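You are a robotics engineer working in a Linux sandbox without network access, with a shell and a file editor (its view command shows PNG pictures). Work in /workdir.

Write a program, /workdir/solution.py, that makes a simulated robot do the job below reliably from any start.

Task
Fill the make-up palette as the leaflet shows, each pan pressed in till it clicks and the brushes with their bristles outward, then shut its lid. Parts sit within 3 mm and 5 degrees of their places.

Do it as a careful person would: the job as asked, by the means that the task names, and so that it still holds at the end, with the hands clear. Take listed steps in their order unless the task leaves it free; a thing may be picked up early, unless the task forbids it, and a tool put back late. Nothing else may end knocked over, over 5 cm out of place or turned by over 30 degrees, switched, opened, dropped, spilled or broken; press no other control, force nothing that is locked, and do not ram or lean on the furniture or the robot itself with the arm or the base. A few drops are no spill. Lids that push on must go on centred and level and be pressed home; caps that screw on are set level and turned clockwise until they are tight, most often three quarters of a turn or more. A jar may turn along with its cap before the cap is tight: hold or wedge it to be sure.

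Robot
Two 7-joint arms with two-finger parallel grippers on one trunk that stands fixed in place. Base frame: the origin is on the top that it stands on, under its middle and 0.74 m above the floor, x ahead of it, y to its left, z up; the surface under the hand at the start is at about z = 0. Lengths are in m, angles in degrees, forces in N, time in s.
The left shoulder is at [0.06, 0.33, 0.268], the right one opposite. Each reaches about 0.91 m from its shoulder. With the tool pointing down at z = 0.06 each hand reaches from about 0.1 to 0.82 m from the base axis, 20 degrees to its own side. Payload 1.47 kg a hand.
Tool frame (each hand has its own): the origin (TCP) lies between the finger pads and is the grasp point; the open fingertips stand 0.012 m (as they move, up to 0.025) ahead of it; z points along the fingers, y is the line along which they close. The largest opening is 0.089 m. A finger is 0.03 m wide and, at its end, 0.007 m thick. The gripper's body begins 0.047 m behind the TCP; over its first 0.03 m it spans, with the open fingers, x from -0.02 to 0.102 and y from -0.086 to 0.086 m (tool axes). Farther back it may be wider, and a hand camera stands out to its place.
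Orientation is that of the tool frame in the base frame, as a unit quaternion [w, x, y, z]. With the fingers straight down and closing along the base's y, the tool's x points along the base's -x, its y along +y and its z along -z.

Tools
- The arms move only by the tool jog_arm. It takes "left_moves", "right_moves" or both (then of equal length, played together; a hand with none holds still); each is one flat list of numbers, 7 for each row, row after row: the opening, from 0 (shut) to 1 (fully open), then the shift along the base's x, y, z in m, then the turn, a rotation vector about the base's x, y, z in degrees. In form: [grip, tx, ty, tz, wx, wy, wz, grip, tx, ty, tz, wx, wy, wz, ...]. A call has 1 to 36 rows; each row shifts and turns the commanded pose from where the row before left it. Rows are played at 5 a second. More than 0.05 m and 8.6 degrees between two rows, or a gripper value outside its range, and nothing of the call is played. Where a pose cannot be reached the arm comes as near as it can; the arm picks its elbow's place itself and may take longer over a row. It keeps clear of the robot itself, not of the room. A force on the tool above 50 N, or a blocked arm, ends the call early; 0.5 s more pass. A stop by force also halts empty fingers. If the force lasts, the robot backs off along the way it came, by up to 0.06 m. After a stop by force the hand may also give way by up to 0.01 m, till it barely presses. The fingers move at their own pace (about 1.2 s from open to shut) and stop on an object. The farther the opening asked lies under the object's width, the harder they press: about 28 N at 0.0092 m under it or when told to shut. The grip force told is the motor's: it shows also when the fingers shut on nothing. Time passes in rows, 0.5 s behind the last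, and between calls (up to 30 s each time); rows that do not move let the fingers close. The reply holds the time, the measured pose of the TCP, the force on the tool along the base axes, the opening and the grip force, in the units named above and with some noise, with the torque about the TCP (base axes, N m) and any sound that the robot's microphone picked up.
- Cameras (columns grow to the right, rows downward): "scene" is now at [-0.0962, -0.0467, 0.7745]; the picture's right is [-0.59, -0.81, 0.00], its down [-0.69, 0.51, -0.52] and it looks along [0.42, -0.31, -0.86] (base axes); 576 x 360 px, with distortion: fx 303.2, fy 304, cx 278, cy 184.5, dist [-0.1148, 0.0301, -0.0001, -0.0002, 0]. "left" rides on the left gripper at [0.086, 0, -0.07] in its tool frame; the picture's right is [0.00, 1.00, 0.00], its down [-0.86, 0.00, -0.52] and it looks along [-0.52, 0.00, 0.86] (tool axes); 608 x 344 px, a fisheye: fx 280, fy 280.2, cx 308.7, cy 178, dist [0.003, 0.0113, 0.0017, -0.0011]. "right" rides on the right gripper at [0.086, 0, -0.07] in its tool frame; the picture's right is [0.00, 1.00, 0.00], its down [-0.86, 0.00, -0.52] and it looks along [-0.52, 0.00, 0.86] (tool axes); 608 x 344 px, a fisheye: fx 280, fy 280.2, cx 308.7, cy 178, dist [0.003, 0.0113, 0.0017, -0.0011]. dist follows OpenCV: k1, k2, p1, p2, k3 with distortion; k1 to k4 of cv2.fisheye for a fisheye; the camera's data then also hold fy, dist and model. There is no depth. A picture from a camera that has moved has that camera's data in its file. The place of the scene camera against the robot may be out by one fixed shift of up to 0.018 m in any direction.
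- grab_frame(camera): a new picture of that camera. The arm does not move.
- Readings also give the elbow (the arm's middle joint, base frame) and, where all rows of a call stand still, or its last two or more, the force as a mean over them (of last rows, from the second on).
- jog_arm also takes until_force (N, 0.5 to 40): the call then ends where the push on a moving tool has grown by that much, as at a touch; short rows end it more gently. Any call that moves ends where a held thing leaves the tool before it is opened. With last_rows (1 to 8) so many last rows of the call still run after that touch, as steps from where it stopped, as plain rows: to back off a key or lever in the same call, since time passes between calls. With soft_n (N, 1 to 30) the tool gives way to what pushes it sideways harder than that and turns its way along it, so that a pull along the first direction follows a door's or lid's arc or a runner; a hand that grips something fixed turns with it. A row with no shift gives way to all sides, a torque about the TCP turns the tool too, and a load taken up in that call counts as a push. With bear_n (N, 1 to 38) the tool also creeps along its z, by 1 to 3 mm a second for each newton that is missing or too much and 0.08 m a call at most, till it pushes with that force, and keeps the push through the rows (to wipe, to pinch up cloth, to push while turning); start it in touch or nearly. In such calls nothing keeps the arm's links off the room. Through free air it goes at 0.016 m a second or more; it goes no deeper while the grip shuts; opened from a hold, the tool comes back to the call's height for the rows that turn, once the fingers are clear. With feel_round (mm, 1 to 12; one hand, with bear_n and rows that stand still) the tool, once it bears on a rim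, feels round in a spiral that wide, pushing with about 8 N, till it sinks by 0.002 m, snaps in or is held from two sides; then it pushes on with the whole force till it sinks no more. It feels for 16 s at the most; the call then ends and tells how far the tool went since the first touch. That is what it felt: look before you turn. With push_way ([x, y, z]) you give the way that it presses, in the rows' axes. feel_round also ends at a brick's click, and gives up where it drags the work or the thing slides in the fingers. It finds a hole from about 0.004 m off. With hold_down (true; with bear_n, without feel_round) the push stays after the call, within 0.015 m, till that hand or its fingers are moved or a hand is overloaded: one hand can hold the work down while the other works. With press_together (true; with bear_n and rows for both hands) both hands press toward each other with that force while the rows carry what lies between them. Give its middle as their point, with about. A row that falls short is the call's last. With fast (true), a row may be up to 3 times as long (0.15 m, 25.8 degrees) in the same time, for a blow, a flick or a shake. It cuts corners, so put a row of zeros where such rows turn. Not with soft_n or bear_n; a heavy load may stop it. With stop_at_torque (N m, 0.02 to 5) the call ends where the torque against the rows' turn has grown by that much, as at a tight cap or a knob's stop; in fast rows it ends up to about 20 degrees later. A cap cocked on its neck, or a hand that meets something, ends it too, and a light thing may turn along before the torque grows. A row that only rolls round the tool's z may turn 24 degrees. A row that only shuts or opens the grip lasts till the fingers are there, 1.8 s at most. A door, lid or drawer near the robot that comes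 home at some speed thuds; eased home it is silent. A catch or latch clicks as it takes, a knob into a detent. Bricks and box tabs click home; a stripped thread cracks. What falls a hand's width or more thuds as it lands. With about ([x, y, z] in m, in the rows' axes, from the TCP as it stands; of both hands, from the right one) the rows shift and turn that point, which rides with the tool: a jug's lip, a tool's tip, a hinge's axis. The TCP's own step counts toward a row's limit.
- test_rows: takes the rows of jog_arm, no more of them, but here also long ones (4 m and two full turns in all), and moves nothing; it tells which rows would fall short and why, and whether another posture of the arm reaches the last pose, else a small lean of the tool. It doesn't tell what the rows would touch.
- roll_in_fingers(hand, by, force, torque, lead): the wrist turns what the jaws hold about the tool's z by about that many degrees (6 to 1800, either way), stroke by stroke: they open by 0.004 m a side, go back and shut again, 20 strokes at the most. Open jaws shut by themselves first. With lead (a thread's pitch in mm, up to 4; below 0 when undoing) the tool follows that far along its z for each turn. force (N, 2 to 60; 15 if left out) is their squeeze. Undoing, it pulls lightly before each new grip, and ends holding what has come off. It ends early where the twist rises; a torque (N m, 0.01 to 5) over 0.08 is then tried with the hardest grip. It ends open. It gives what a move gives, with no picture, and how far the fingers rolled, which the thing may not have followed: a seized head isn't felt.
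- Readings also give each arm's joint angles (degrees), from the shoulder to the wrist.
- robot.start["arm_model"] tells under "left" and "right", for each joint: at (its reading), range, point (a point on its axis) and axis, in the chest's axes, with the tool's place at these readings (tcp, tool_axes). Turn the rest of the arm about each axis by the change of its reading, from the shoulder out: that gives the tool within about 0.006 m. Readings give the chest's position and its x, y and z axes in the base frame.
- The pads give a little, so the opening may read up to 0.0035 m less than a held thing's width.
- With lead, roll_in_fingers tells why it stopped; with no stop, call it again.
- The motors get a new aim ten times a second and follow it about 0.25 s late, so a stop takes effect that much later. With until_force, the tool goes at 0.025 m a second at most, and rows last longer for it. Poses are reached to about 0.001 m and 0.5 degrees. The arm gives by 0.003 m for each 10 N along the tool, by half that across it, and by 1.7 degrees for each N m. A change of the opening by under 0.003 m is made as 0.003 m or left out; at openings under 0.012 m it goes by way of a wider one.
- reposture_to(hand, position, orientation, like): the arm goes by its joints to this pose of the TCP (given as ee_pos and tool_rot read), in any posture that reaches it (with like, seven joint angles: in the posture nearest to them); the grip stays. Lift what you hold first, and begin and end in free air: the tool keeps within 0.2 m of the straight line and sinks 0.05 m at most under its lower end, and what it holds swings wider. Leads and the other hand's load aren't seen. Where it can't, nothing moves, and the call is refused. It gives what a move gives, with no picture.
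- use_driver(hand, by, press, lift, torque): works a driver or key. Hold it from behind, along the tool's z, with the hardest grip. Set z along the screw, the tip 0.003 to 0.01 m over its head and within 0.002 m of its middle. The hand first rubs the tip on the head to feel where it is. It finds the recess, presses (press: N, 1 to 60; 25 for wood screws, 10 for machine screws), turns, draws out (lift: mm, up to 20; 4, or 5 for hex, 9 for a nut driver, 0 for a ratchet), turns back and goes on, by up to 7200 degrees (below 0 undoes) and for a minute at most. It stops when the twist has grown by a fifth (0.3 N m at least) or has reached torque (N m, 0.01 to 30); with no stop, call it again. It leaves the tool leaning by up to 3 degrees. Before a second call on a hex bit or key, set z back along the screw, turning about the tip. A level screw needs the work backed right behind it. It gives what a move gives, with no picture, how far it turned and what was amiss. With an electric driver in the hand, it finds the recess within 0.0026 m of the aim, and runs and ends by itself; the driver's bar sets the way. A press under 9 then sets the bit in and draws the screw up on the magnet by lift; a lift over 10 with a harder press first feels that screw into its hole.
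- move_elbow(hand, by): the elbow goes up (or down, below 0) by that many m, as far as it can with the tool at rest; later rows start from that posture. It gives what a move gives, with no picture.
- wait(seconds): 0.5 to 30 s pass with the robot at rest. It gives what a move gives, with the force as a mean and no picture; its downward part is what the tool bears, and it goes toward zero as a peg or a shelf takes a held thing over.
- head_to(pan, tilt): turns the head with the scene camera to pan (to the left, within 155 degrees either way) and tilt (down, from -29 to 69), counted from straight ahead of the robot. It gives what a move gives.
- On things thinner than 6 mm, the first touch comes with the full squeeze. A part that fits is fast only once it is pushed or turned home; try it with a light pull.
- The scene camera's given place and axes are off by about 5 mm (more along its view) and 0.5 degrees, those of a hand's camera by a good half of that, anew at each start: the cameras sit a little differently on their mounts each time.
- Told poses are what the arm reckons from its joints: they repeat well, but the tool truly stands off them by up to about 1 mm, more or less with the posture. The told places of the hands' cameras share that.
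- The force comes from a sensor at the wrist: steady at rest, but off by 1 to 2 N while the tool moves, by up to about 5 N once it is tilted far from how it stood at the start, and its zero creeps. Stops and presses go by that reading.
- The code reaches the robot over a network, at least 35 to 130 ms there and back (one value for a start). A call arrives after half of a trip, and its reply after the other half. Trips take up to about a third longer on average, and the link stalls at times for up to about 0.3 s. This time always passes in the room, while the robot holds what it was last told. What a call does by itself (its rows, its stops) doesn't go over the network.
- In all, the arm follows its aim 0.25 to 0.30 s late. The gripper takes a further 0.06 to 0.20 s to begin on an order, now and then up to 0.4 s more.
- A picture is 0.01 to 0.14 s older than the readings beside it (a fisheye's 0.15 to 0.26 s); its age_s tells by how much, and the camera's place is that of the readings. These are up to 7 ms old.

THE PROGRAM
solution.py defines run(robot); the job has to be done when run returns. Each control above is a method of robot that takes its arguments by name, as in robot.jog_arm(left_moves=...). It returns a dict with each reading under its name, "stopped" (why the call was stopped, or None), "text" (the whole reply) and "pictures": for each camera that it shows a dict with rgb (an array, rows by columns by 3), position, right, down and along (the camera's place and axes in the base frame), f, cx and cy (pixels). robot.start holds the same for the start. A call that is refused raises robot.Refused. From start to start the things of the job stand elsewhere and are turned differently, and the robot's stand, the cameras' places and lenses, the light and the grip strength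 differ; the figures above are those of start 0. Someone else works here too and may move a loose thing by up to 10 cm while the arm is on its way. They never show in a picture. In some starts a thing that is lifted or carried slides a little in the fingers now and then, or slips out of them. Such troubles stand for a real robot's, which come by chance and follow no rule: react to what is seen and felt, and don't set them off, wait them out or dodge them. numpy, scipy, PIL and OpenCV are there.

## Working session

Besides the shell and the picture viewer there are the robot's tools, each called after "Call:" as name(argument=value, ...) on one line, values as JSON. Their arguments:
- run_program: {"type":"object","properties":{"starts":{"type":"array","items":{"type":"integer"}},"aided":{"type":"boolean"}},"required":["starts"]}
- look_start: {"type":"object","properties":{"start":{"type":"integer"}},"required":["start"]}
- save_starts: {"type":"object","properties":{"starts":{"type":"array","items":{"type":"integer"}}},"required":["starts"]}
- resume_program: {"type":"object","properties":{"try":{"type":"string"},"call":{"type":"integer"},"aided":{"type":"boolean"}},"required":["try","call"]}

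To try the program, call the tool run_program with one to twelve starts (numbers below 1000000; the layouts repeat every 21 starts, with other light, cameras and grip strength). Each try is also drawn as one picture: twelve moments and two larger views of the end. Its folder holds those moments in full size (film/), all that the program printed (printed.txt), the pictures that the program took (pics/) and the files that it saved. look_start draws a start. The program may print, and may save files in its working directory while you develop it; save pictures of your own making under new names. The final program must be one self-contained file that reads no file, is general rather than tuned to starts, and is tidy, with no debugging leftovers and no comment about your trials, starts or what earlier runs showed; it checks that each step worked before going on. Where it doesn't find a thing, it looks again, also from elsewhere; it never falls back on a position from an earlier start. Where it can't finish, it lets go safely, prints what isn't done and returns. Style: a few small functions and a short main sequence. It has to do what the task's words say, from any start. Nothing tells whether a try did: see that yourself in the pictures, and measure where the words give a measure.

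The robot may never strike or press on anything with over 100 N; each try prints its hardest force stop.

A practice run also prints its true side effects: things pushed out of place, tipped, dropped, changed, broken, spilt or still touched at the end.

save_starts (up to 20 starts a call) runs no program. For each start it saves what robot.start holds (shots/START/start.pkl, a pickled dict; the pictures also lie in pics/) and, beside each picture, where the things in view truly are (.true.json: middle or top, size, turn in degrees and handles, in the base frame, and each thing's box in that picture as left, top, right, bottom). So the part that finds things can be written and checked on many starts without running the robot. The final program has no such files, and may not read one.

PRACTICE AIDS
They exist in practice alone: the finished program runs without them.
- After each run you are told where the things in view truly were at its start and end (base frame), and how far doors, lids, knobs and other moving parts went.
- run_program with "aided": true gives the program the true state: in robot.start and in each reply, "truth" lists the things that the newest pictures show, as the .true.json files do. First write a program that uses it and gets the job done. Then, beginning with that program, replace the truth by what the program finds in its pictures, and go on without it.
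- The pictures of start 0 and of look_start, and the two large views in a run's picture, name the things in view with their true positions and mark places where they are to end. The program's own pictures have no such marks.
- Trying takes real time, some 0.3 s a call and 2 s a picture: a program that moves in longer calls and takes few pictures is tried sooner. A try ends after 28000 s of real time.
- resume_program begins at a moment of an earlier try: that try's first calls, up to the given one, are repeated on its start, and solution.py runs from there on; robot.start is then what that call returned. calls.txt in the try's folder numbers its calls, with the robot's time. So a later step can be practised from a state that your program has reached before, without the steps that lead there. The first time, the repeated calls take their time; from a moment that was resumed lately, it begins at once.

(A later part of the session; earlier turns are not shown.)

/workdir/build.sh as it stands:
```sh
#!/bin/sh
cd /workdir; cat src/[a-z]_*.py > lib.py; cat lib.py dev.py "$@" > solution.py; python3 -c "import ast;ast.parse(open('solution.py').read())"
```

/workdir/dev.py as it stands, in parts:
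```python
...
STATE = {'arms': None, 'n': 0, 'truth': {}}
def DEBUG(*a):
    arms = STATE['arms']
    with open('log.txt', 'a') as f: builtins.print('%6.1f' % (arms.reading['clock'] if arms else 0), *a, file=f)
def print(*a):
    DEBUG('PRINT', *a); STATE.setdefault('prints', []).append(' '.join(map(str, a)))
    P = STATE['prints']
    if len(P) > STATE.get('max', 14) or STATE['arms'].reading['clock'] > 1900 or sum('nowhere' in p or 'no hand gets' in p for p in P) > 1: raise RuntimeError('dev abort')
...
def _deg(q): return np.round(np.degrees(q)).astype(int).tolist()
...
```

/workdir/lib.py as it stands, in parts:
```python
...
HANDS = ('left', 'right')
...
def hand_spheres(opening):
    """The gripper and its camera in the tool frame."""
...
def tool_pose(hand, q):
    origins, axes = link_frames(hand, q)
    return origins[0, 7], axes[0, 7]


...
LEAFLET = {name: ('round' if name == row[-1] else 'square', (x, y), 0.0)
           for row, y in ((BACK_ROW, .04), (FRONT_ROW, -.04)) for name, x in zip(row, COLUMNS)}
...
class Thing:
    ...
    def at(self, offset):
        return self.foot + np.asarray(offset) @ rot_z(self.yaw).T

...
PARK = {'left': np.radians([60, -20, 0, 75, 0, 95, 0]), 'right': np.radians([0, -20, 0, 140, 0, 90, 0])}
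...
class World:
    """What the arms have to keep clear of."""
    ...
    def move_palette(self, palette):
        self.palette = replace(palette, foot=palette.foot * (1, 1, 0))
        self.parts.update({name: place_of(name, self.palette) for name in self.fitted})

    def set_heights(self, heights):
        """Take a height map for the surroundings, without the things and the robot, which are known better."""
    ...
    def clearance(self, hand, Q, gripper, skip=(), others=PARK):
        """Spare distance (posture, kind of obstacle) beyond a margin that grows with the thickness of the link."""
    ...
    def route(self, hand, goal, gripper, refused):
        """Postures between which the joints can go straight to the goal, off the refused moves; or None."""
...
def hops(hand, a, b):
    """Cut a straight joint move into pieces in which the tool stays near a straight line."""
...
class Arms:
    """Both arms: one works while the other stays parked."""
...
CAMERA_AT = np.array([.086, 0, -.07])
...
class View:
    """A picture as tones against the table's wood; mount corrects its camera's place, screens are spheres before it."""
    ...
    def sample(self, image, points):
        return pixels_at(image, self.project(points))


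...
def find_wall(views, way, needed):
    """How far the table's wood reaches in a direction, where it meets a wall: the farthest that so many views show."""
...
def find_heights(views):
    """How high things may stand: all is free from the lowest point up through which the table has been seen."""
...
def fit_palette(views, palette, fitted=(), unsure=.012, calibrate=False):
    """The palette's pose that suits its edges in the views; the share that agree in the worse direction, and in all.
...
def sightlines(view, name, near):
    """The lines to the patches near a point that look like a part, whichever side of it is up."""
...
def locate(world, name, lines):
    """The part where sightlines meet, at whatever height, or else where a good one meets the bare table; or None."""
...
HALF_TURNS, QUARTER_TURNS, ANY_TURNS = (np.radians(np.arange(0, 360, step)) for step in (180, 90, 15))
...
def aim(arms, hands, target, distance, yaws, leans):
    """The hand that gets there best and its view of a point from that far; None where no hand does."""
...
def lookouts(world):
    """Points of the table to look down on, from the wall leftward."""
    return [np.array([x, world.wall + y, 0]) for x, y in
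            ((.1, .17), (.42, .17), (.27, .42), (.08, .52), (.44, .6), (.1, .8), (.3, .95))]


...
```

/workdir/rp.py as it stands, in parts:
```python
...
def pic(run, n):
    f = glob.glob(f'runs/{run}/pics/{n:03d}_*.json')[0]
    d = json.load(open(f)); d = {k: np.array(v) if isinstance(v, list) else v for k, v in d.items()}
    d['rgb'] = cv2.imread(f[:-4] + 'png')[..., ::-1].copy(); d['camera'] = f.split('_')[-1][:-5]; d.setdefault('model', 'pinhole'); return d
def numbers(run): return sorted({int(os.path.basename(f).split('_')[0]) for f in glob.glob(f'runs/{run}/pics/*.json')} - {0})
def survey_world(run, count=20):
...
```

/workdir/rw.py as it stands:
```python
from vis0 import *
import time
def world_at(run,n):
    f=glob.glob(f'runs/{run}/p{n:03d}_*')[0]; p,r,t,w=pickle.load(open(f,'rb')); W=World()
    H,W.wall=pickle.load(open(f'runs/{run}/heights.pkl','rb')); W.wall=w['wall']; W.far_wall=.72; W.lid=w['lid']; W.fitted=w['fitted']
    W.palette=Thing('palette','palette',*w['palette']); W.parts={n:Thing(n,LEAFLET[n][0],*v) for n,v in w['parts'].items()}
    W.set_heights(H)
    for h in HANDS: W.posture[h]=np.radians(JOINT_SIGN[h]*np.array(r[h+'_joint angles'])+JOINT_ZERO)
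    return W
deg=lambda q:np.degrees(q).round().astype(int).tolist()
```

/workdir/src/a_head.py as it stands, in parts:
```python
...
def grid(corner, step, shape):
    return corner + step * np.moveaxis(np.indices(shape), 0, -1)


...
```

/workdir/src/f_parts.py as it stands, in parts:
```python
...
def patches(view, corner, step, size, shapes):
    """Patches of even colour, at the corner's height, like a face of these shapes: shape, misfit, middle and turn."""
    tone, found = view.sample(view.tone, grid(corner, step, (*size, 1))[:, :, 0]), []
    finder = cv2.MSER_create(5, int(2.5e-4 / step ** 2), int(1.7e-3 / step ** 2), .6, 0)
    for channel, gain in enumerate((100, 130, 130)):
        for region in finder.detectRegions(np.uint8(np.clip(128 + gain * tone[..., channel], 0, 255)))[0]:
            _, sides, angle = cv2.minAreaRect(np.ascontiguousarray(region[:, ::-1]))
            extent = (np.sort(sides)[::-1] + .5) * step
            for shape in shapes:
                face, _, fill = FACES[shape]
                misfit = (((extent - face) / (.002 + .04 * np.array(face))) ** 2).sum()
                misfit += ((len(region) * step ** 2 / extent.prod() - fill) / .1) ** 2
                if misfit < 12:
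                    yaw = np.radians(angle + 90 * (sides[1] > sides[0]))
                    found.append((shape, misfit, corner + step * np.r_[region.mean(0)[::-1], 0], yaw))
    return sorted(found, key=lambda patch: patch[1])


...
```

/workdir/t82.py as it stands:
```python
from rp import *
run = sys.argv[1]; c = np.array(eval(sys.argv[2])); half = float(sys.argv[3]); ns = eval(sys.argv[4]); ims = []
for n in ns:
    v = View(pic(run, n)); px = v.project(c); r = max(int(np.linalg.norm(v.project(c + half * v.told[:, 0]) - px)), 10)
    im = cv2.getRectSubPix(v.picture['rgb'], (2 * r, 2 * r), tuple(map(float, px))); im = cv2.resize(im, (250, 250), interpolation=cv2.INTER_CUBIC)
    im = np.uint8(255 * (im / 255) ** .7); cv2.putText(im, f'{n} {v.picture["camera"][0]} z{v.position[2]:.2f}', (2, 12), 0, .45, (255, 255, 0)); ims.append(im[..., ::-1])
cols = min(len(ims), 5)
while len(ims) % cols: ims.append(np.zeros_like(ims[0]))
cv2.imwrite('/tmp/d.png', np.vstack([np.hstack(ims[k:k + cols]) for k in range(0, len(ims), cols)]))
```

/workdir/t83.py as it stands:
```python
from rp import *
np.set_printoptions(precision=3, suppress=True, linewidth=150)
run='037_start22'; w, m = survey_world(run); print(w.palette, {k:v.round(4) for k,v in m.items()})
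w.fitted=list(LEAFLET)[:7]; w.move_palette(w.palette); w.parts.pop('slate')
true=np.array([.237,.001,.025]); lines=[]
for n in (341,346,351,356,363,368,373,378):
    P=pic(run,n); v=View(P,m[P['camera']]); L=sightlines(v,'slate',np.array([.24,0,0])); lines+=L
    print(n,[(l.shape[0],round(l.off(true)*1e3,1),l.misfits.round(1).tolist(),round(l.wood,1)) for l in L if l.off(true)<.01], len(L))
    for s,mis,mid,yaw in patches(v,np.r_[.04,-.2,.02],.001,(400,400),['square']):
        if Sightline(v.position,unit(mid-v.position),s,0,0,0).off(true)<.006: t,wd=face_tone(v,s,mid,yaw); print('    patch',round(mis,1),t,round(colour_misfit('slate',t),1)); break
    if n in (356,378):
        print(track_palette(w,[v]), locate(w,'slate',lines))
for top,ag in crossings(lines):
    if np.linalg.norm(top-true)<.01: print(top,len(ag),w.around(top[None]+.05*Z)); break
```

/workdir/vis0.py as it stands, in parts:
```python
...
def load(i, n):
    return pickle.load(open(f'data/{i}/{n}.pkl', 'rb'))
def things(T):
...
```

```bash
cd /workdir && cat t77.py; cat > t84.py <<'EOF'
from rp import *
run='037_start22'; w, m = survey_world(run); true=np.array([.237,.001,.025]); ims=[]
for n in (341,346,351,356,363,368,373,378):
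    P=pic(run,n); v=View(P,m[P['camera']]); c=true-(.05,.05,0); step=.001
    tone=v.sample(v.tone,grid(c,step,(100,100,1))[:,:,0])
    slope=np.linalg.norm(np.gradient(tone,axis=(0,1)),axis=(0,3)); img=np.uint8(np.clip(1000*slope,0,255))
    out=[]
    for reg in cv2.MSER_create(5,250,1700,.6,0).detectRegions(img)[0]:
        if np.linalg.norm(reg.mean(0)-50)<5:
            _,s,a=cv2.minAreaRect(reg); out.append((*np.round(np.array(s)+.5,1).tolist(),round(len(reg)/(s[0]+.5)/(s[1]+.5),2)))
    print(n,out); ims.append(cv2.resize(img,(250,250)))
cv2.imwrite('/tmp/d.png',np.vstack([np.hstack(ims[:4]),np.hstack(ims[4:])]))
EOF
python3 t84.py
```

```text
# replay searches: for each logged search, feed the views to locate
from rw import *
import re,sys
for run in sys.argv[1:]:
    L=open(f'runs/{run}/log.txt').read().split('\n'); pics=[]
    for l in L:
        m=re.match(r' *[\d.]+ look (\d+) (\w+)',l)
        if m: pics=pics+[int(m[1])] if m[2]=='aim' else []
        m=re.search(r'note found (.*?) (square|round|brush|upended) |PRINT (.*) is nowhere',l)
        if m and pics:
            name=m[1] or m[3]; name=name+' brush' if name in('pink','white') else name
            W=world_at(run,pics[-1]); W.parts.pop(name,None); lines=[]; out=[]
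            for n in pics[-16:][:4] if len(pics)>8 else pics[-4:]:
                p,r,t,w=pickle.load(open(glob.glob(f'runs/{run}/p{n:03d}_*')[0],'rb')); v=View(p,w['mount'],w['screens'])
                T=things(t).get(name)
                if T is None: out.append('-'); continue
                new=sightlines(v,name,T.foot); lines+=new
                for ls in (new,lines):
                    P=locate(W,name,ls); out.append('.' if P is None else '%.0f%s'%(1e3*np.linalg.norm((P.foot-T.foot)[:2]),'F'*int(P.flipped)+'s'*int(P.stray)+'U'*(P.shape=='upended')))
                out.append('|')
            tilt=[x['tilt'] for x in t if x['name'].startswith(name.split()[0]+' ')]
            print(run,name,tilt,' '.join(out)); pics=[]
341 [(25.1, 24.5, 0.95), (25.2, 24.6, 0.95), (25.3, 24.5, 0.96), (25.3, 24.8, 0.95), (25.3, 24.8, 0.95), (25.2, 24.9, 0.96), (25.8, 25.2, 0.94), (25.5, 25.5, 0.94), (25.9, 25.4, 0.95), (25.9, 25.4, 0.95), (26.0, 25.4, 0.95), (26.2, 25.5, 0.95), (26.2, 25.5, 0.95), (26.5, 25.9, 0.94), (26.7, 26.2, 0.94), (26.9, 26.1, 0.94), (26.9, 27.9, 0.89), (26.9, 28.1, 0.9), (27.8, 28.2, 0.88), (43.9, 30.3, 0.19), (102.6, 50.5, 0.13), (102.6, 51.4, 0.13), (102.1, 51.8, 0.14), (102.3, 51.7, 0.14)]
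346 [(24.4, 23.5, 0.94), (24.6, 24.2, 0.94), (24.6, 24.2, 0.95), (24.7, 24.3, 0.95), (24.8, 24.4, 0.96), (24.6, 24.6, 0.96), (26.0, 25.1, 0.92), (26.4, 25.1, 0.91), (26.4, 25.1, 0.92), (26.9, 25.5, 0.9), (26.9, 25.5, 0.9), (27.1, 25.6, 0.9), (27.3, 25.5, 0.91), (26.9, 26.0, 0.92), (26.9, 26.0, 0.92), (27.3, 25.8, 0.93), (27.3, 25.9, 0.93), (27.3, 26.1, 0.93), (27.3, 26.2, 0.93), (27.3, 26.3, 0.93), (27.3, 26.4, 0.95), (27.8, 26.9, 0.92)]
351 [(23.8, 23.3, 0.94), (25.1, 23.4, 0.91), (25.1, 23.8, 0.91), (25.7, 23.8, 0.9), (25.7, 23.9, 0.92), (25.7, 24.4, 0.92), (26.0, 24.7, 0.93), (26.3, 24.9, 0.92), (26.6, 25.0, 0.92), (26.6, 25.1, 0.92), (26.5, 25.2, 0.93), (27.1, 25.4, 0.92), (27.1, 25.4, 0.93), (27.1, 25.6, 0.93), (28.0, 25.8, 0.91), (28.1, 26.1, 0.92), (28.3, 26.1, 0.92)]
356 [(24.5, 23.3, 0.93), (25.1, 23.5, 0.92), (25.2, 24.1, 0.92), (25.2, 24.2, 0.94), (25.5, 24.6, 0.93), (25.5, 24.7, 0.94), (25.5, 24.7, 0.94), (25.7, 24.8, 0.94), (25.9, 25.3, 0.94), (26.4, 25.5, 0.93), (26.7, 25.7, 0.93), (27.0, 25.9, 0.92)]
363 [(24.3, 24.7, 0.94), (24.6, 24.8, 0.94), (25.0, 24.7, 0.95), (25.0, 24.8, 0.95), (25.3, 25.1, 0.95), (25.3, 25.5, 0.94), (25.4, 25.5, 0.95), (25.5, 25.8, 0.95), (25.8, 25.8, 0.94), (25.9, 25.8, 0.95), (26.1, 26.1, 0.96), (26.2, 26.1, 0.96), (26.6, 27.8, 0.9), (26.7, 28.2, 0.9), (26.7, 28.2, 0.9)]
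368 [(24.2, 23.0, 0.94), (24.3, 23.2, 0.94), (24.4, 23.3, 0.95), (24.9, 23.6, 0.94), (26.1, 24.0, 0.92), (26.0, 24.3, 0.91), (26.0, 24.3, 0.93), (26.1, 24.3, 0.93), (26.1, 24.3, 0.93), (26.0, 25.1, 0.94), (26.4, 25.1, 0.95), (26.9, 25.2, 0.95), (26.9, 25.6, 0.94), (26.9, 25.6, 0.94), (26.9, 25.6, 0.95), (27.0, 25.8, 0.96), (27.0, 25.8, 0.96), (27.4, 26.2, 0.95)]
373 [(23.8, 23.5, 0.95), (24.3, 23.6, 0.94), (24.4, 23.8, 0.94), (24.4, 24.1, 0.95), (25.1, 24.5, 0.94), (25.1, 24.6, 0.95), (25.4, 24.9, 0.94), (25.4, 25.0, 0.94), (25.7, 25.1, 0.94), (25.7, 25.2, 0.95), (26.2, 25.5, 0.93), (26.3, 25.5, 0.94), (26.3, 25.7, 0.94), (26.3, 25.8, 0.94), (27.6, 26.1, 0.9), (28.0, 26.1, 0.9), (28.7, 26.2, 0.9)]
378 [(24.0, 22.5, 0.92), (25.0, 23.1, 0.9), (25.0, 23.7, 0.9), (25.5, 24.0, 0.9), (25.5, 24.3, 0.92), (25.6, 24.7, 0.91), (26.5, 24.8, 0.9), (27.0, 25.2, 0.89)]
```

```bash
cd /workdir && R=$(cd runs; ls -d 03[3456]_*); python3 t77.py $R > /tmp/base.txt 2>&1; python3 - <<'EOF'
p='src/f_parts.py'; s=open(p).read()
old=s[s.index("    finder = cv2.MSER_create"):s.index("            _, sides, angle = cv2.minAreaRect")]
new='''    finder = cv2.MSER_create(5, int(2.5e-4 / step ** 2), int(1.7e-3 / step ** 2), .6, 0)
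    slope = np.linalg.norm(np.gradient(tone, step, axis=(0, 1)), axis=(0, 3))
    for image in (*np.moveaxis(128 + tone * (100, 130, 130), 2, 0), slope):
        for region in finder.detectRegions(np.uint8(np.clip(image, 0, 255)))[0]:
'''
open(p,'w').write(s.replace(old,new))
EOF
./build.sh; cp final_v1.py solution.py; python3 t77.py $R > /tmp/new.txt 2>&1; diff /tmp/base.txt /tmp/new.txt | cut -c1-120; wc -l /tmp/base.txt; python3 t83.py | cut -c1-150
```

```text
33c33
< 036_start37 moss [0] 2 2 | 1 2 | . 116Fs | . 135Fs |
---
> 036_start37 moss [0] 2 2 | 1 2 | . 116Fs | . 116Fs |
36 /tmp/base.txt
Thing(name='palette', shape='palette', foot=array([ 0.278, -0.07 ,  0.   ]), yaw=np.float64(4.4050201580984165), stray=False, flipped=False) {'left': 
341 [('s', np.float64(3.2), [2.1, 4.2], np.float64(0.4))] 4
    patch 0.8 [-0.192 -0.407 -0.014] 1.4
346 [('s', np.float64(3.1), [0.8, 3.7], np.float64(0.5))] 8
    patch 0.6 [-0.313 -0.377 -0.017] 0.1
351 [('s', np.float64(3.5), [1.3, 3.7], np.float64(0.5))] 3
    patch 1.0 [-0.225 -0.379 -0.016] 0.3
356 [('s', np.float64(2.9), [1.3, 3.9], np.float64(0.5))] 7
    patch 1.2 [-0.291 -0.368 -0.019] 0.1
(np.False_, np.False_) Thing(name='slate', shape='square', foot=array([0.236, 0.004, 0.013]), yaw=np.float64(1.1364171095607511), stray=np.True_, flip
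363 [('s', np.float64(3.4), [1.6, 4.0], np.float64(0.4))] 3
    patch 0.8 [-0.228 -0.401 -0.015] 0.8
368 [('s', np.float64(2.6), [0.7, 3.8], np.float64(0.5))] 7
    patch 0.6 [-0.325 -0.377 -0.015] 0.1
373 [('s', np.float64(2.9), [1.5, 4.0], np.float64(0.5))] 3
    patch 1.3 [-0.266 -0.374 -0.018] 0.2
378 [('s', np.float64(2.3), [1.8, 4.1], np.float64(0.5))] 7
    patch 1.6 [-0.28  -0.36  -0.018] 0.2
(np.False_, np.True_) Thing(name='slate', shape='square', foot=array([0.236, 0.004, 0.013]), yaw=np.float64(1.137391127439934), stray=np.True_, flippe
[0.236 0.004 0.025] 8 [0.226]
```

```bash
cd /workdir && cat rw.py | head -20; cat > t85.py <<'EOF'
from rw import *
import re
np.set_printoptions(precision=3, suppress=True, linewidth=150)
run='036_start37'; L=open(f'runs/{run}/log.txt').read().split('\n'); pics=[]
for l in L:
    m=re.match(r' *[\d.]+ look (\d+) (\w+)',l)
    if m: pics=pics+[int(m[1])] if m[2]=='aim' else []
    if 'note found moss' in l: break
print(pics); W=world_at(run,pics[-1]); W.parts.pop('moss',None); lines=[]; ims=[]
for n in pics[-4:]:
    p,r,t,w=pickle.load(open(glob.glob(f'runs/{run}/p{n:03d}_*')[0],'rb')); v=View(p,w['mount'],w['screens']); T=things(t)
    lines+=sightlines(v,'moss',T['moss'].foot); P=locate(W,'moss',lines); print(P, T['moss'].foot)
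print(W.palette, {k:t.foot for k,t in T.items() if np.linalg.norm(t.foot-P.foot)<.06}, {k:t.foot for k,t in W.parts.items() if np.linalg.norm(t.foot-P.foot)<.06})
EOF
python3 t85.py
```

```text
from vis0 import *
import time
def world_at(run,n):
    f=glob.glob(f'runs/{run}/p{n:03d}_*')[0]; p,r,t,w=pickle.load(open(f,'rb')); W=World()
    H,W.wall=pickle.load(open(f'runs/{run}/heights.pkl','rb')); W.wall=w['wall']; W.far_wall=.72; W.lid=w['lid']; W.fitted=w['fitted']
    W.palette=Thing('palette','palette',*w['palette']); W.parts={n:Thing(n,LEAFLET[n][0],*v) for n,v in w['parts'].items()}
    W.set_heights(H)
    for h in HANDS: W.posture[h]=np.radians(JOINT_SIGN[h]*np.array(r[h+'_joint angles'])+JOINT_ZERO)
    return W
deg=lambda q:np.degrees(q).round().astype(int).tolist()
[54, 55, 56, 57]
Thing(name='moss', shape='square', foot=array([ 0.237, -0.5  ,  0.   ]), yaw=np.float64(0.2709468135113536), stray=np.True_, flipped=np.False_) [ 0.237 -0.499  0.   ]
Thing(name='moss', shape='square', foot=array([ 0.237, -0.5  ,  0.   ]), yaw=np.float64(0.2746232324948024), stray=np.True_, flipped=np.False_) [ 0.237 -0.499  0.   ]
Thing(name='moss', shape='square', foot=array([ 0.237, -0.501,  0.   ]), yaw=np.float64(0.27584870548928536), stray=np.True_, flipped=np.False_) [ 0.237 -0.499  0.   ]
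Thing(name='moss', shape='square', foot=array([ 0.237, -0.501,  0.   ]), yaw=np.float64(0.2764614419865268), stray=np.True_, flipped=np.False_) [ 0.237 -0.499  0.   ]
Thing(name='palette', shape='palette', foot=array([ 0.298, -0.344,  0.   ]), yaw=np.float64(2.7952087753148938), stray=False, flipped=False) {'moss': array([ 0.237, -0.499,  0.   ])} {}
```

```bash
cd /workdir && grep -n "note found moss" runs/036_start37/log.txt | cut -c1-120; sed -i "s/if 'note found moss' in l: break/if 'note found moss' in l and 'stray' not in l: break/" t85.py; python3 t85.py | cut -c1-330
```

```text
310: 504.0 note found moss square stray  err [-0.1 -2.   0. ] 0.3
344: 562.0 note found moss square   err [ 0.6 -1.7  0. ] -0.4
[54, 55, 56, 57, 58, 59, 60, 61, 62, 63]
Thing(name='moss', shape='square', foot=array([ 0.361, -0.205,  0.   ]), yaw=np.float64(2.622446483597025), stray=np.False_, flipped=np.False_) [ 0.36  -0.203  0.   ]
Thing(name='moss', shape='square', foot=array([ 0.361, -0.205,  0.   ]), yaw=np.float64(2.628470320956189), stray=np.False_, flipped=np.False_) [ 0.36  -0.203  0.   ]
Thing(name='moss', shape='square', foot=array([ 0.373, -0.318,  0.008]), yaw=np.float64(1.2279730591492308), stray=np.True_, flipped=np.True_) [ 0.36  -0.203  0.   ]
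Thing(name='moss', shape='square', foot=array([ 0.373, -0.319,  0.008]), yaw=np.float64(1.2239862071288414), stray=np.True_, flipped=np.True_) [ 0.36  -0.203  0.   ]
Thing(name='palette', shape='palette', foot=array([ 0.298, -0.343, -0.   ]), yaw=np.float64(2.7935459606722204), stray=False, flipped=False) {'frost': array([ 0.407, -0.33 ,  0.008]), 'slate': array([ 0.373, -0.318,  0.008])} {'frost': array([ 0.403, -0.339,  0.008]), 'slate': array([ 0.37 , -0.327,  0.008])}
```

```bash
cd /workdir && python3 - <<'EOF'
from rp import *
run='037_start22'; N=numbers(run)
# pictures close to the white brush's groove
out=[]
for n in N:
    d=json.load(open(glob.glob(f'runs/{run}/pics/{n:03d}_*.json')[0])); p=np.array(d['position'])
    if p[2]<.235 and np.linalg.norm(p[:2]-(.263,-.135))<.2: out.append((n,p.round(2).tolist()))
print(out[-12:])
EOF
```

```text
[(2432, [0.22, -0.12, 0.12]), (2441, [0.22, -0.12, 0.18]), (2469, [0.21, -0.15, 0.12]), (2477, [0.21, -0.16, 0.18]), (2487, [0.21, -0.17, 0.15]), (2496, [0.21, -0.16, 0.2]), (2500, [0.23, -0.03, 0.12]), (2509, [0.35, 0.04, 0.12]), (2525, [0.28, -0.09, 0.12]), (2533, [0.28, -0.1, 0.18]), (2569, [0.24, -0.23, 0.1]), (2577, [0.23, -0.24, 0.16])]
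```

```bash
cd /workdir && python3 - <<'EOF'
from rp import *
run='037_start22'; N=[n for n in numbers(run) if 2533<n<2610]; print(N)
ims=[np.uint8(255*(pic(run,n)['rgb'][...,::-1]/255)**.7) for n in N[:4]]
cv2.imwrite('/tmp/d.png',np.vstack([np.hstack(ims[:2]),np.hstack(ims[2:])]))
EOF
sed -n 2545,2580p runs/037_start22/calls.txt | tr '\n' ';'
```

```text
[2542, 2548, 2556, 2563, 2569, 2577, 2581, 2584, 2587, 2590, 2594, 2597, 2600, 2603, 2607]
2545 4266.0 s grab_frame;2546 4267.3 s reposture_to;2547 4270.3 s reposture_to;2548 4273.2 s reposture_to;2549 4274.4 s wait;2550 4274.4 s grab_frame;2551 4280.9 s reposture_to;2552 4283.6 s reposture_to;2553 4285.0 s reposture_to;2554 4286.1 s wait;2555 4286.2 s grab_frame;2556 4287.4 s reposture_to;2557 4290.0 s reposture_to;2558 4292.6 s reposture_to;2559 4293.8 s reposture_to;2560 4295.0 s wait;2561 4295.0 s grab_frame;2562 4296.1 s reposture_to;2563 4299.9 s reposture_to;2564 4300.8 s reposture_to;2565 4302.0 s wait;2566 4302.0 s grab_frame;2567 4303.3 s reposture_to;2568 4305.9 s reposture_to;2569 4308.7 s reposture_to;2570 4309.8 s wait;2571 4309.9 s grab_frame;2572 4311.8 s reposture_to;2573 4314.3 s reposture_to;2574 4316.6 s reposture_to;2575 4317.8 s wait;2576 4317.8 s grab_frame;2577 4321.6 s reposture_to;2578 4324.3 s reposture_to;2579 4325.5 s wait;2580 4325.5 s grab_frame;
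```

View /tmp/d.png

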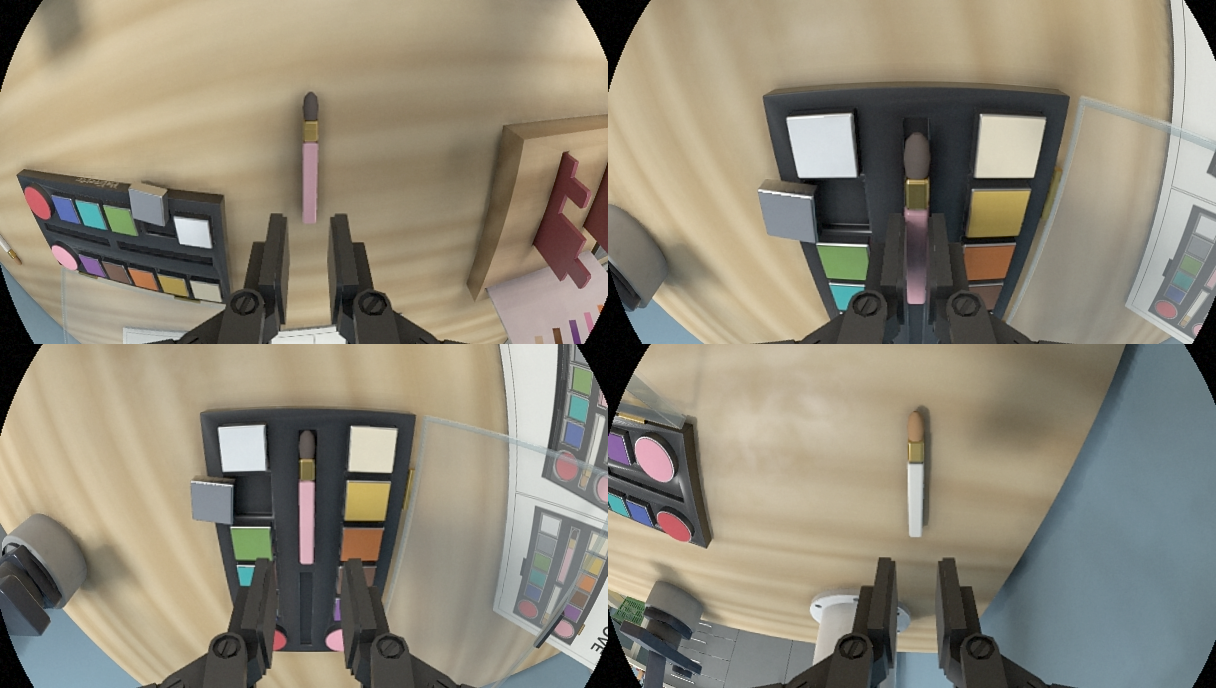

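```bash
cd /workdir && python3 - <<'EOF'
from rp import *
run='037_start22'; N=[2569,2577,2581,2587]
ims=[np.uint8(255*(pic(run,n)['rgb'][...,::-1]/255)**.7) for n in N[:2]]
ims=[cv2.resize(im[20:344,150:470],None,fx=1.9,fy=1.9,interpolation=cv2.INTER_CUBIC) for im in ims]
cv2.imwrite('/tmp/d.png',np.hstack(ims))
EOF
cp /tmp/d.png /tmp/e.png; python3 t82.py 037_start22 "[.263,-.135,.015]" .065 "[2581,2584,2587,2590,2594,2597,2600,2603,2607,2610]" 2>&1 | tail -1
```

```text
(no output)
```

View /tmp/e.png

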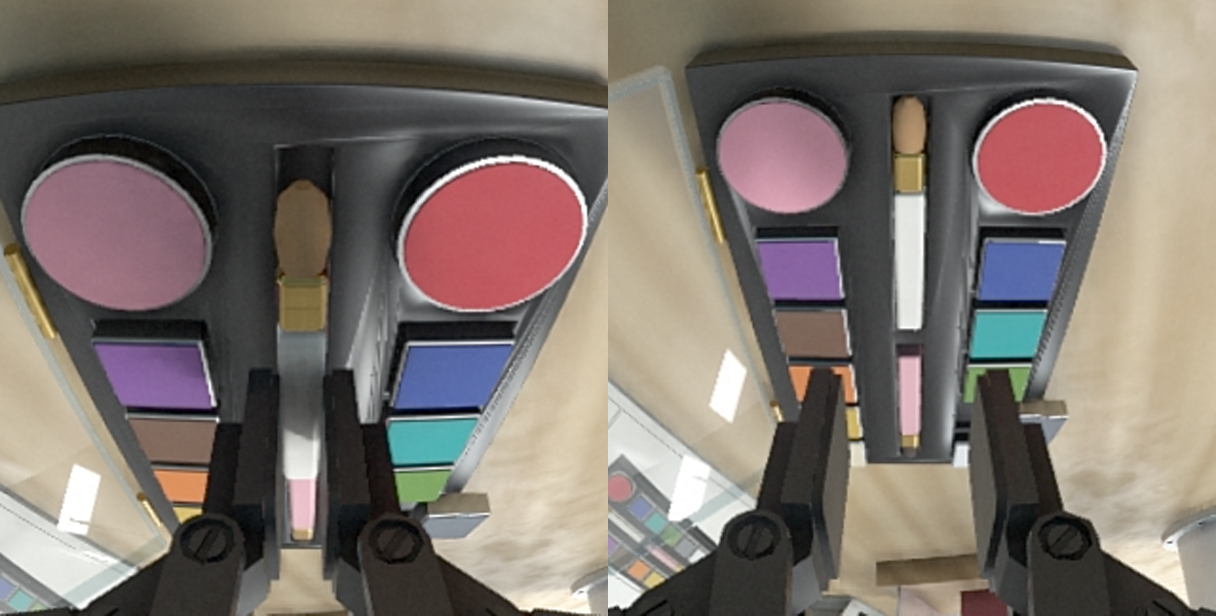

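```bash
cd /workdir && python3 - <<'EOF'
from rp import *
run='037_start22'; w,m=survey_world(run); w.fitted=[n for n in LEAFLET if n not in('slate','white brush')]; w.move_palette(replace(w.palette,foot=np.array([.28,-.077,0]),yaw=np.radians(-106.6)))
ims=[]
for n in (2569,2577,2581,2584,2587,2590,2594,2597):
    P=pic(run,n); v=View(P,m[P['camera']]); pal,a,b=fit_palette([v],w.palette,w.fitted,.002); print(n,pal.foot.round(4),round(np.degrees(pal.yaw),1),round(a,2),P['position'].round(2))
    pts=pal.at(grid(np.array([-.005,-.015,.013]),np.array([.0002,.0002,0]),(640,150,1))[:,:,0])
    im=np.uint8(255*(v.sample(np.float32(P['rgb']),pts)/255).clip(0,1)**.6).swapaxes(0,1)[::-1,:,::-1].copy()
    for x in (.008,.108): cv2.line(im,(int((x+.005)/.0002),0),(int((x+.005)/.0002),25),(0,255,255))
    ims.append(im)
cv2.imwrite('/tmp/d.png',np.hstack([np.vstack(ims[:4]),np.vstack(ims[4:])]))
EOF
```

```text
2569 [ 2.788e-01 -7.690e-02  1.000e-04] -106.1 0.55 [ 0.24 -0.23  0.1 ]
2577 [ 2.787e-01 -7.690e-02 -2.000e-04] -106.1 0.58 [ 0.23 -0.24  0.16]
2581 [ 2.784e-01 -7.800e-02  1.000e-04] -106.3 0.86 [ 0.19 -0.07  0.25]
2584 [ 0.278  -0.0777 -0.0008] -106.3 0.78 [ 0.36 -0.12  0.25]
2587 [ 2.783e-01 -7.800e-02 -1.000e-04] -106.3 0.85 [ 0.33 -0.05  0.29]
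2590 [ 0.2781 -0.0783 -0.0012] -106.3 0.78 [ 0.28 -0.24  0.29]
2594 [ 2.785e-01 -7.790e-02  2.000e-04] -106.3 0.88 [ 0.2  -0.    0.25]
2597 [ 0.2785 -0.0779  0.0003] -106.3 0.78 [ 0.36 -0.05  0.25]
```

View /tmp/d.png

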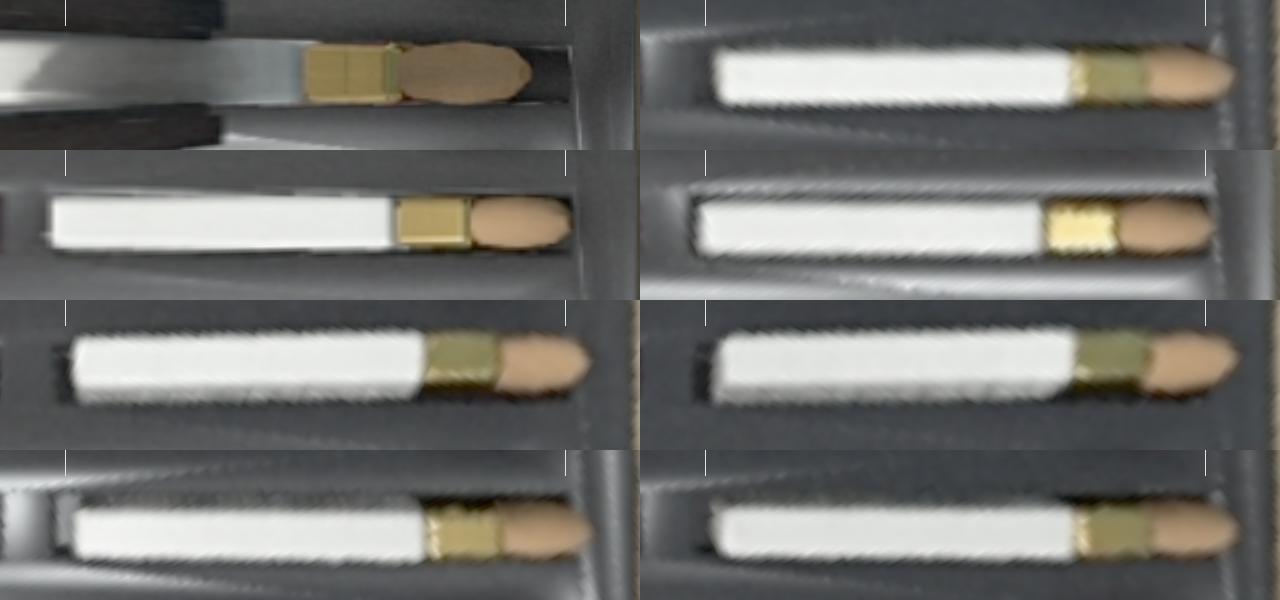

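```bash
cd /workdir && head -125 runs/037_start30/calls.txt | awk '{printf "%s:%s:%s ", $1,$2,substr($4,1,4)}'; echo; ls runs/037_start30/film; python3 - <<'EOF'
from rp import *
run='037_start30'
for n in numbers(run)[:24]:
    P=pic(run,n); print(n,P['camera'],P['position'].round(2),P['along'].round(2))
EOF
```

```text
1:1.4:head 2:2.6:wait 3:2.7:grab 4:4.4:head 5:5.6:wait 6:5.7:grab 7:7.0:repo 8:8.8:repo 9:11.2:repo 10:12.3:repo 11:14.0:repo 12:15.6:repo 13:17.7:head 14:18.9:wait 15:19.0:grab 16:21.0:head 17:22.2:wait 18:22.3:grab 19:24.0:head 20:25.2:wait 21:25.2:grab 22:28.7:repo 23:30.9:repo 24:32.1:wait 25:32.2:grab 26:34.1:repo 27:35.3:wait 28:35.4:grab 29:38.5:repo 30:40.6:repo 31:42.6:repo 32:44.2:repo 33:45.9:repo 34:47.6:repo 35:48.8:wait 36:48.9:grab 37:50.1:repo 38:53.5:repo 39:56.9:repo 40:58.1:wait 41:58.2:grab 42:61.3:repo 43:62.5:wait 44:62.6:grab 45:65.0:repo 46:66.2:wait 47:66.3:grab 48:69.2:repo 49:71.3:repo 50:72.5:wait 51:72.7:grab 52:76.5:repo 53:78.4:repo 54:79.6:wait 55:79.7:grab 56:82.4:repo 57:85.0:repo 58:86.1:wait 59:86.2:grab 60:89.8:repo 61:91.0:wait 62:91.2:grab 63:93.8:repo 64:96.3:repo 65:97.5:wait 66:97.6:grab 67:101.4:repo 68:104.2:repo 69:106.2:repo 70:108.2:repo 71:109.4:wait 72:109.5:grab 73:112.1:repo 74:114.7:repo 75:116.0:wait 76:116.1:grab 77:118.9:repo 78:120.1:wait 79:120.2:grab 80:123.1:repo 81:125.8:repo 82:127.0:wait 83:127.1:grab 84:137.1:repo 85:138.3:wait 86:138.4:grab 87:141.1:repo 88:143.6:repo 89:144.9:wait 90:145.0:grab 91:148.1:jog_ 92:149.6:repo 93:151.8:jog_ 94:153.4:jog_ 95:156.8:jog_ 96:159.1:jog_ 97:159.9:jog_ 98:162.6:repo 99:165.1:repo 100:166.3:wait 101:166.4:grab 102:169.9:repo 103:171.1:wait 104:171.2:grab 105:174.2:jog_ 106:175.2:repo 107:177.3:repo 108:178.5:wait 109:178.6:grab 110:182.6:jog_ 111:184.0:jog_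 112:191.8:jog_ 113:193.3:jog_ 114:194.1:jog_ 115:197.0:jog_ 116:198.2:jog_ 117:199.7:jog_ 118:200.9:wait 119:200.9:grab 120:204.1:repo 121:206.3:jog_ 122:207.9:jog_ 123:210.6:jog_ 124:212.0:jog_ 125:212.9:jog_ 
00_0s.png
01_31s.png
02_69s.png
03_126s.png
04_204s.png
05_292s.png
06_452s.png
07_591s.png
08_733s.png
09_908s.png
10_1069s.png
11_1313s.png
3 scene [-0.1  -0.    0.76] [ 0.36 -0.   -0.93]
6 scene [-0.11 -0.06  0.77] [ 0.3  -0.36 -0.88]
17 scene [-0.1   0.04  0.77] [ 0.39  0.27 -0.88]
20 scene [-0.11 -0.05  0.77] [ 0.33 -0.33 -0.88]
23 scene [-0.1   0.    0.76] [ 0.36  0.   -0.93]
28 right [ 0.25 -0.37  0.39] [-0.52  0.   -0.86]
31 right [ 0.46 -0.37  0.42] [-0.28  0.   -0.96]
41 left [0.4  0.01 0.41] [-0.17 -0.17 -0.97]
48 left [0.11 0.01 0.42] [-0.2  -0.2  -0.96]
52 left [0.47 0.09 0.42] [-0.2  -0.2  -0.96]
55 left [0.1  0.3  0.42] [ 0.   -0.28 -0.96]
60 left [0.25 0.35 0.44] [-0.01 -0.01 -1.  ]
65 left [ 0.37 -0.13  0.23] [-0.27 -0.44 -0.86]
70 left [ 0.28 -0.28  0.23] [ 0.27  0.44 -0.86]
74 left [ 0.42 -0.17  0.27] [-0.49 -0.17 -0.86]
79 left [ 0.23 -0.24  0.27] [ 0.49  0.17 -0.86]
86 right [ 0.37 -0.13  0.23] [-0.26 -0.44 -0.86]
91 right [ 0.28 -0.28  0.23] [ 0.27  0.44 -0.86]
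95 right [ 0.41 -0.26  0.27] [-0.44  0.27 -0.86]
100 right [ 0.22 -0.19  0.27] [ 0.51 -0.06 -0.86]
104 right [ 0.29 -0.1   0.28] [ 0.18 -0.49 -0.86]
109 right [ 0.36 -0.3   0.28] [-0.18  0.49 -0.86]
122 right [ 0.38 -0.11  0.28] [-0.26 -0.45 -0.86]
125 right [ 0.36 -0.3   0.28] [-0.17  0.49 -0.85]
```

View /workdir/runs/037_start30/film.png

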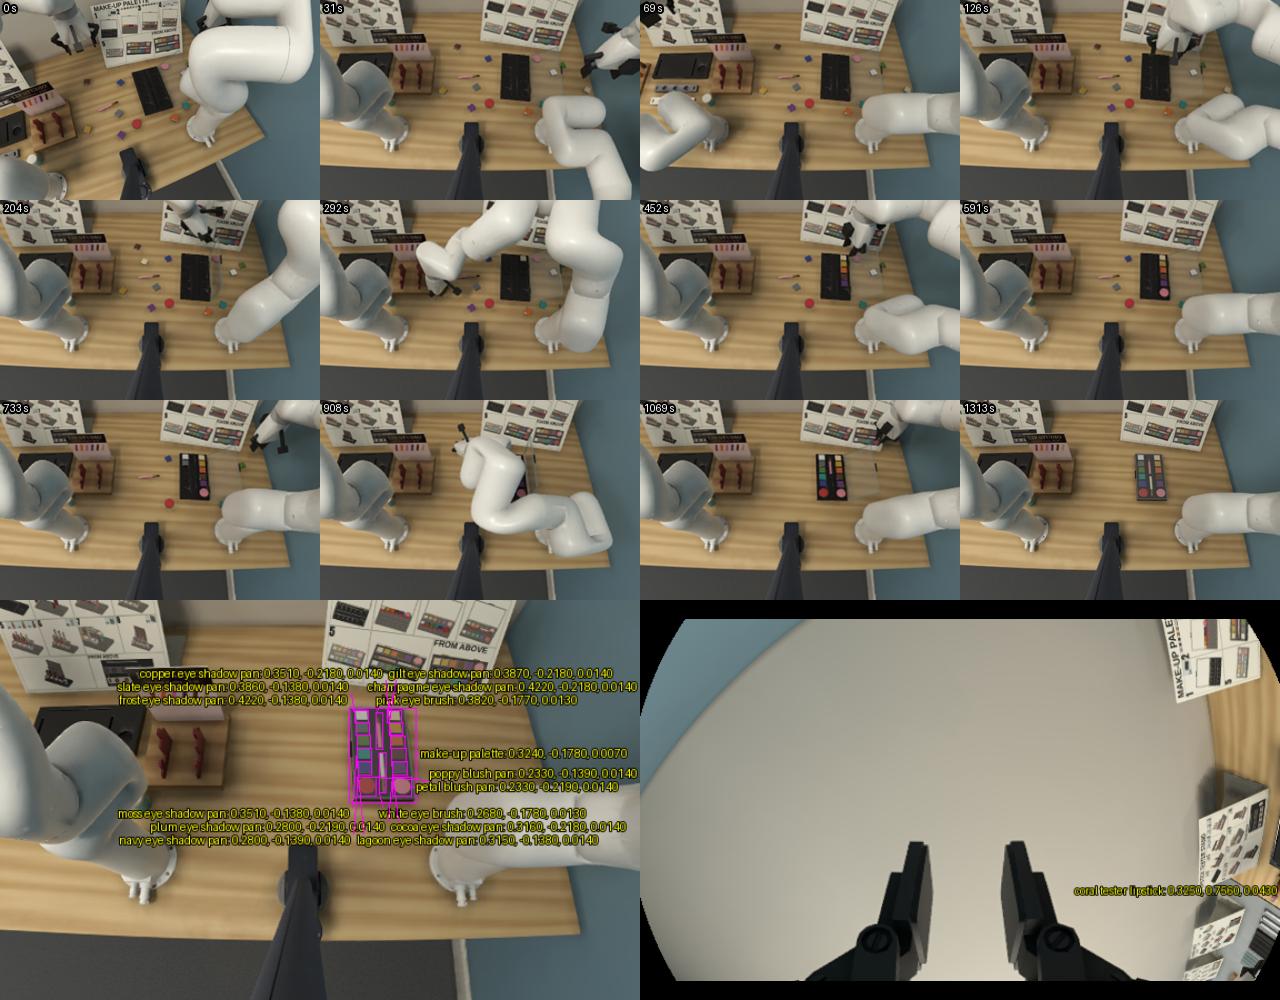

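```bash
cd /workdir && cat > t86.py <<'EOF'
from rp import *
np.set_printoptions(precision=3, suppress=True, linewidth=170)
run='037_start30'; w,m=survey_world(run); print('hand-based wall',w.wall,'far',w.far_wall)
V=[View(pic(run,n)) for n in (17,20,23)]; print('head wall',.025-find_wall(V,-Y,2))
W=World(); W.wall=.025-find_wall(V,-Y,2); W.far_wall=find_wall(V,X,2)-.035; W.set_heights(np.maximum(find_heights(V),.12)); W.posture=dict(PARK)
import types
class A:
    world=W
    def width(s,h): return .0888
    def look(s,h): return None
    def go(s,hand,q):
        g=hand_spheres(.0888); path=W.route(hand,q,g,[])
        for a,b in itertools.pairwise(path):
            Q=np.linspace(a,b,30); sp=W.clearance(hand,Q,g); print('  ',np.degrees(b).round(),'spare',sp.min(0),'true',w.clearance(hand,Q,g).min(0),len(hops(hand,a,b)))
        W.posture[hand]=q; p,R=tool_pose(hand,q); print('cam',(p+R@CAMERA_AT).round(2))
for p in lookouts(W)[:3]: aim(A(),['right'],p,.42,ANY_TURNS[::3],(15,0,30))
EOF
python3 t86.py; grep -l "was blocked" runs/0[23]*/log.txt | head -20; grep -h "was blocked" runs/03*/log.txt | cut -c1-220 | head
```

```text
hand-based wall -0.5800000000000001 far 0.725
head wall -0.543
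   [  1. -76.  -7.  33.  -8. 109.  -3.] spare [0.055 0.2   0.044 0.05  0.031] true [0.092 0.2   0.254 0.05  0.031] 2
cam [ 0.25 -0.37  0.39]
   [ -3. -40.  -4.  41.  -1.  66.  -6.] spare [0.056 0.2   0.03  0.05  0.031] true [0.093 0.2   0.104 0.05  0.031] 1
cam [ 0.46 -0.37  0.42]
runs/020_start2/log.txt
runs/022_start13/log.txt
runs/027_start7/log.txt
```

```bash
cd /workdir && sed -n 119,175p runs/037_start30/calls.txt | awk '{printf "%s:%s:%s ", $1,$2,substr($4,1,4)}'; echo; grep -h -B3 "was blocked" runs/027_start7/log.txt | cut -c1-250 | head -5; python3 - <<'EOF'
from rp import *
run='037_start30'
for n in numbers(run)[24:36]:
    P=pic(run,n); print(n,P['camera'],P['position'].round(2),P['along'].round(2))
EOF
```

```text
119:200.9:grab 120:204.1:repo 121:206.3:jog_ 122:207.9:jog_ 123:210.6:jog_ 124:212.0:jog_ 125:212.9:jog_ 126:216.1:repo 127:217.3:wait 128:217.4:grab 129:220.9:repo 130:222.1:wait 131:222.2:grab 132:224.1:jog_ 133:225.9:repo 134:227.1:wait 135:227.2:grab 136:231.2:jog_ 137:232.6:jog_ 138:234.0:jog_ 139:235.4:jog_ 140:239.2:repo 141:240.4:wait 142:240.5:grab 143:243.2:repo 144:245.8:repo 145:247.0:wait 146:247.1:grab 147:248.8:repo 148:250.1:wait 149:250.1:grab 150:252.8:repo 151:255.3:repo 152:256.5:wait 153:256.6:grab 154:258.5:repo 155:259.7:wait 156:259.8:grab 157:263.7:jog_ 158:265.2:jog_ 159:268.2:jog_ 160:269.0:jog_ 161:270.2:wait 162:270.3:grab 163:273.1:jog_ 164:274.4:jog_ 165:275.2:jog_ 166:276.6:jog_ 167:280.0:jog_ 168:281.4:jog_ 169:282.6:wait 170:282.7:grab 171:284.1:jog_ 172:287.1:repo 173:288.2:wait 174:288.4:grab 175:292.3:jog_ 
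 380.9   jog left 0 0.05 {} p [0.1393, -0.1751, 0.1044] off  F [-0.4, 0.1, 0.0] w 0.05 
 382.1 look 34 sight left
 382.1 sight petal [ 0.1388 -0.1768  0.    ] err [ 0.8 -1.8  0. ] -0.0
 383.2   jog left 5 None {'until_force': 6} p [0.1393, -0.1751, 0.1044] off [ 0.5  1.7 74.9] F [-0.2, 0.0, 0.1] w 0.05 {'stopped': 'stopped in row 2 (left hand): the arm was blocked (arm near the other arm); the commanded pose is now the measured one
--
131 right [ 0.28 -0.48  0.19] [-0.11 -0.39 -0.92]
143 right [0.34 0.06 0.19] [ 0.39 -0.11 -0.92]
154 right [ 0.38 -0.11  0.28] [-0.26 -0.45 -0.86]
157 right [ 0.36 -0.3   0.28] [-0.18  0.49 -0.86]
161 right [0.48 0.   0.18] [-0.47  0.21 -0.86]
169 right [0.37 0.13 0.25] [ 0.19 -0.49 -0.85]
174 right [ 0.44 -0.05  0.25] [-0.19  0.48 -0.85]
177 right [ 0.5  -0.01  0.29] [-0.45  0.25 -0.86]
181 right [0.31 0.09 0.29] [ 0.45 -0.25 -0.86]
185 right [0.29 0.   0.18] [ 0.47 -0.2  -0.86]
191 right [ 0.42 -0.16  0.12] [-0.04 -0.52 -0.85]
200 right [ 0.42 -0.16  0.18] [-0.04 -0.52 -0.86]
```

```bash
cd /workdir && cat >> t86.py <<'EOF'
print('second'); 
class B(A):
    def go(s,hand,q):
        print(hand)
        if hand=='left': A.go(s,'right',np.r_[PARK['right'][:6],W.posture['right'][6]])
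        A.go(s,hand,q)
keep=dict(W.posture)
for lean in (30,45): W.posture=dict(keep); aim(B(),HANDS,lookouts(W)[2],.45,ANY_TURNS[::3],(lean,))
EOF
python3 t86.py | tail -n +7; grep -A12 "look 7 aim" runs/03[0-3]_start9/log.txt | cut -c1-170 | head -14
```

```text
second
right
   [  8. -93.   6.  23.  23.  90. -30.] spare [0.037 0.194 0.026 0.05  0.063] true [0.074 0.194 0.104 0.05  0.063] 1
cam [ 0.22 -0.18  0.45]
left
   [  0. -20.   0. 140.   0.  90.  -6.] spare [0.06  0.2   0.044 0.05  0.109] true [0.097 0.2   0.104 0.05  0.109] 2
cam [ 0.27 -0.32  1.  ]
   [-11.   7. -11.  85. -40.  97. 115.] spare [0.126 0.2   0.037 0.05  0.163] true [0.126 0.2   0.063 0.05  0.163] 2
   [-11.   8. -11.  77. -39.  90. 120.] spare [0.135 0.2   0.056 0.05  0.166] true [0.135 0.2   0.142 0.05  0.166] 1
cam [0.4  0.01 0.41]
runs/031_start9/log.txt:  39.3 look 7 aim right
runs/031_start9/log.txt-  42.1   hop right [-32, -32, 45, 64, 13, 89, 30] [ 0.389 -0.189  0.355] dev 1 T 2.8 True w 0.0888 
runs/031_start9/log.txt-  44.8   hop right [-40, -33, 85, 81, 10, 104, 129] [ 0.27  -0.013  0.312] dev 1 T 2.7 True w 0.0888 
runs/031_start9/log.txt-  46.0 look 8 aim right
runs/031_start9/log.txt-  48.0   hop right [-20, -27, 42, 110, 6, 97, 128] [ 0.345 -0.075  0.655] dev 0 T 2.0 True w 0.0888 
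runs/031_start9/log.txt-  49.7   hop right [0, -20, 0, 140, 0, 90, 128] [ 0.311 -0.33   0.897] dev 1 T 1.7 True w 0.0888 
runs/031_start9/log.txt-  53.2   hop left [-13, -20, 18, 73, 7, 95, 39] [0.413 0.398 0.398] dev 0 T 3.5 True w 0.0888 
runs/031_start9/log.txt-  55.8   hop left [-82, -19, 32, 71, 14, 95, -57] [0.343 0.1   0.366] dev 4 T 2.6 True w 0.0888 
runs/031_start9/log.txt-  58.4   hop left [-152, -18, 47, 69, 20, 96, -153] [ 0.062 -0.041  0.33 ] dev 8 T 2.6 True w 0.0888 
runs/031_start9/log.txt-  59.6 look 9 aim left
runs/031_start9/log.txt-  62.0   hop left [-81, -4, 33, 75, 18, 80, -96] [0.422 0.039 0.33 ] dev 2 T 2.4 True w 0.0888 
runs/031_start9/log.txt-  63.2 look 10 aim left
runs/031_start9/log.txt-  65.6   hop left [-60, -62, -8, 38, 0, 114, -153] [0.1   0.232 0.33 ] dev 4 T 2.4 True w 0.0888 
--
```

```bash
cd /workdir && cat > x_abort.py <<'EOF'
STATE['max'] = 0
def fit_step(arms, name): raise RuntimeError('survey only')
_hop2 = Arms.hop
def _hop3(self, hand, q):
    DEBUG('from', _deg(self.world.posture[hand]), 'wall', self.world.wall, self.world.far_wall)
    try: return _hop2(self, hand, q)
    except Failed:
        DEBUG(self.reading['text'][:1500]); raise
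Arms.hop = _hop3
EOF
./build.sh x_abort.py
```

```text
(no output)
```

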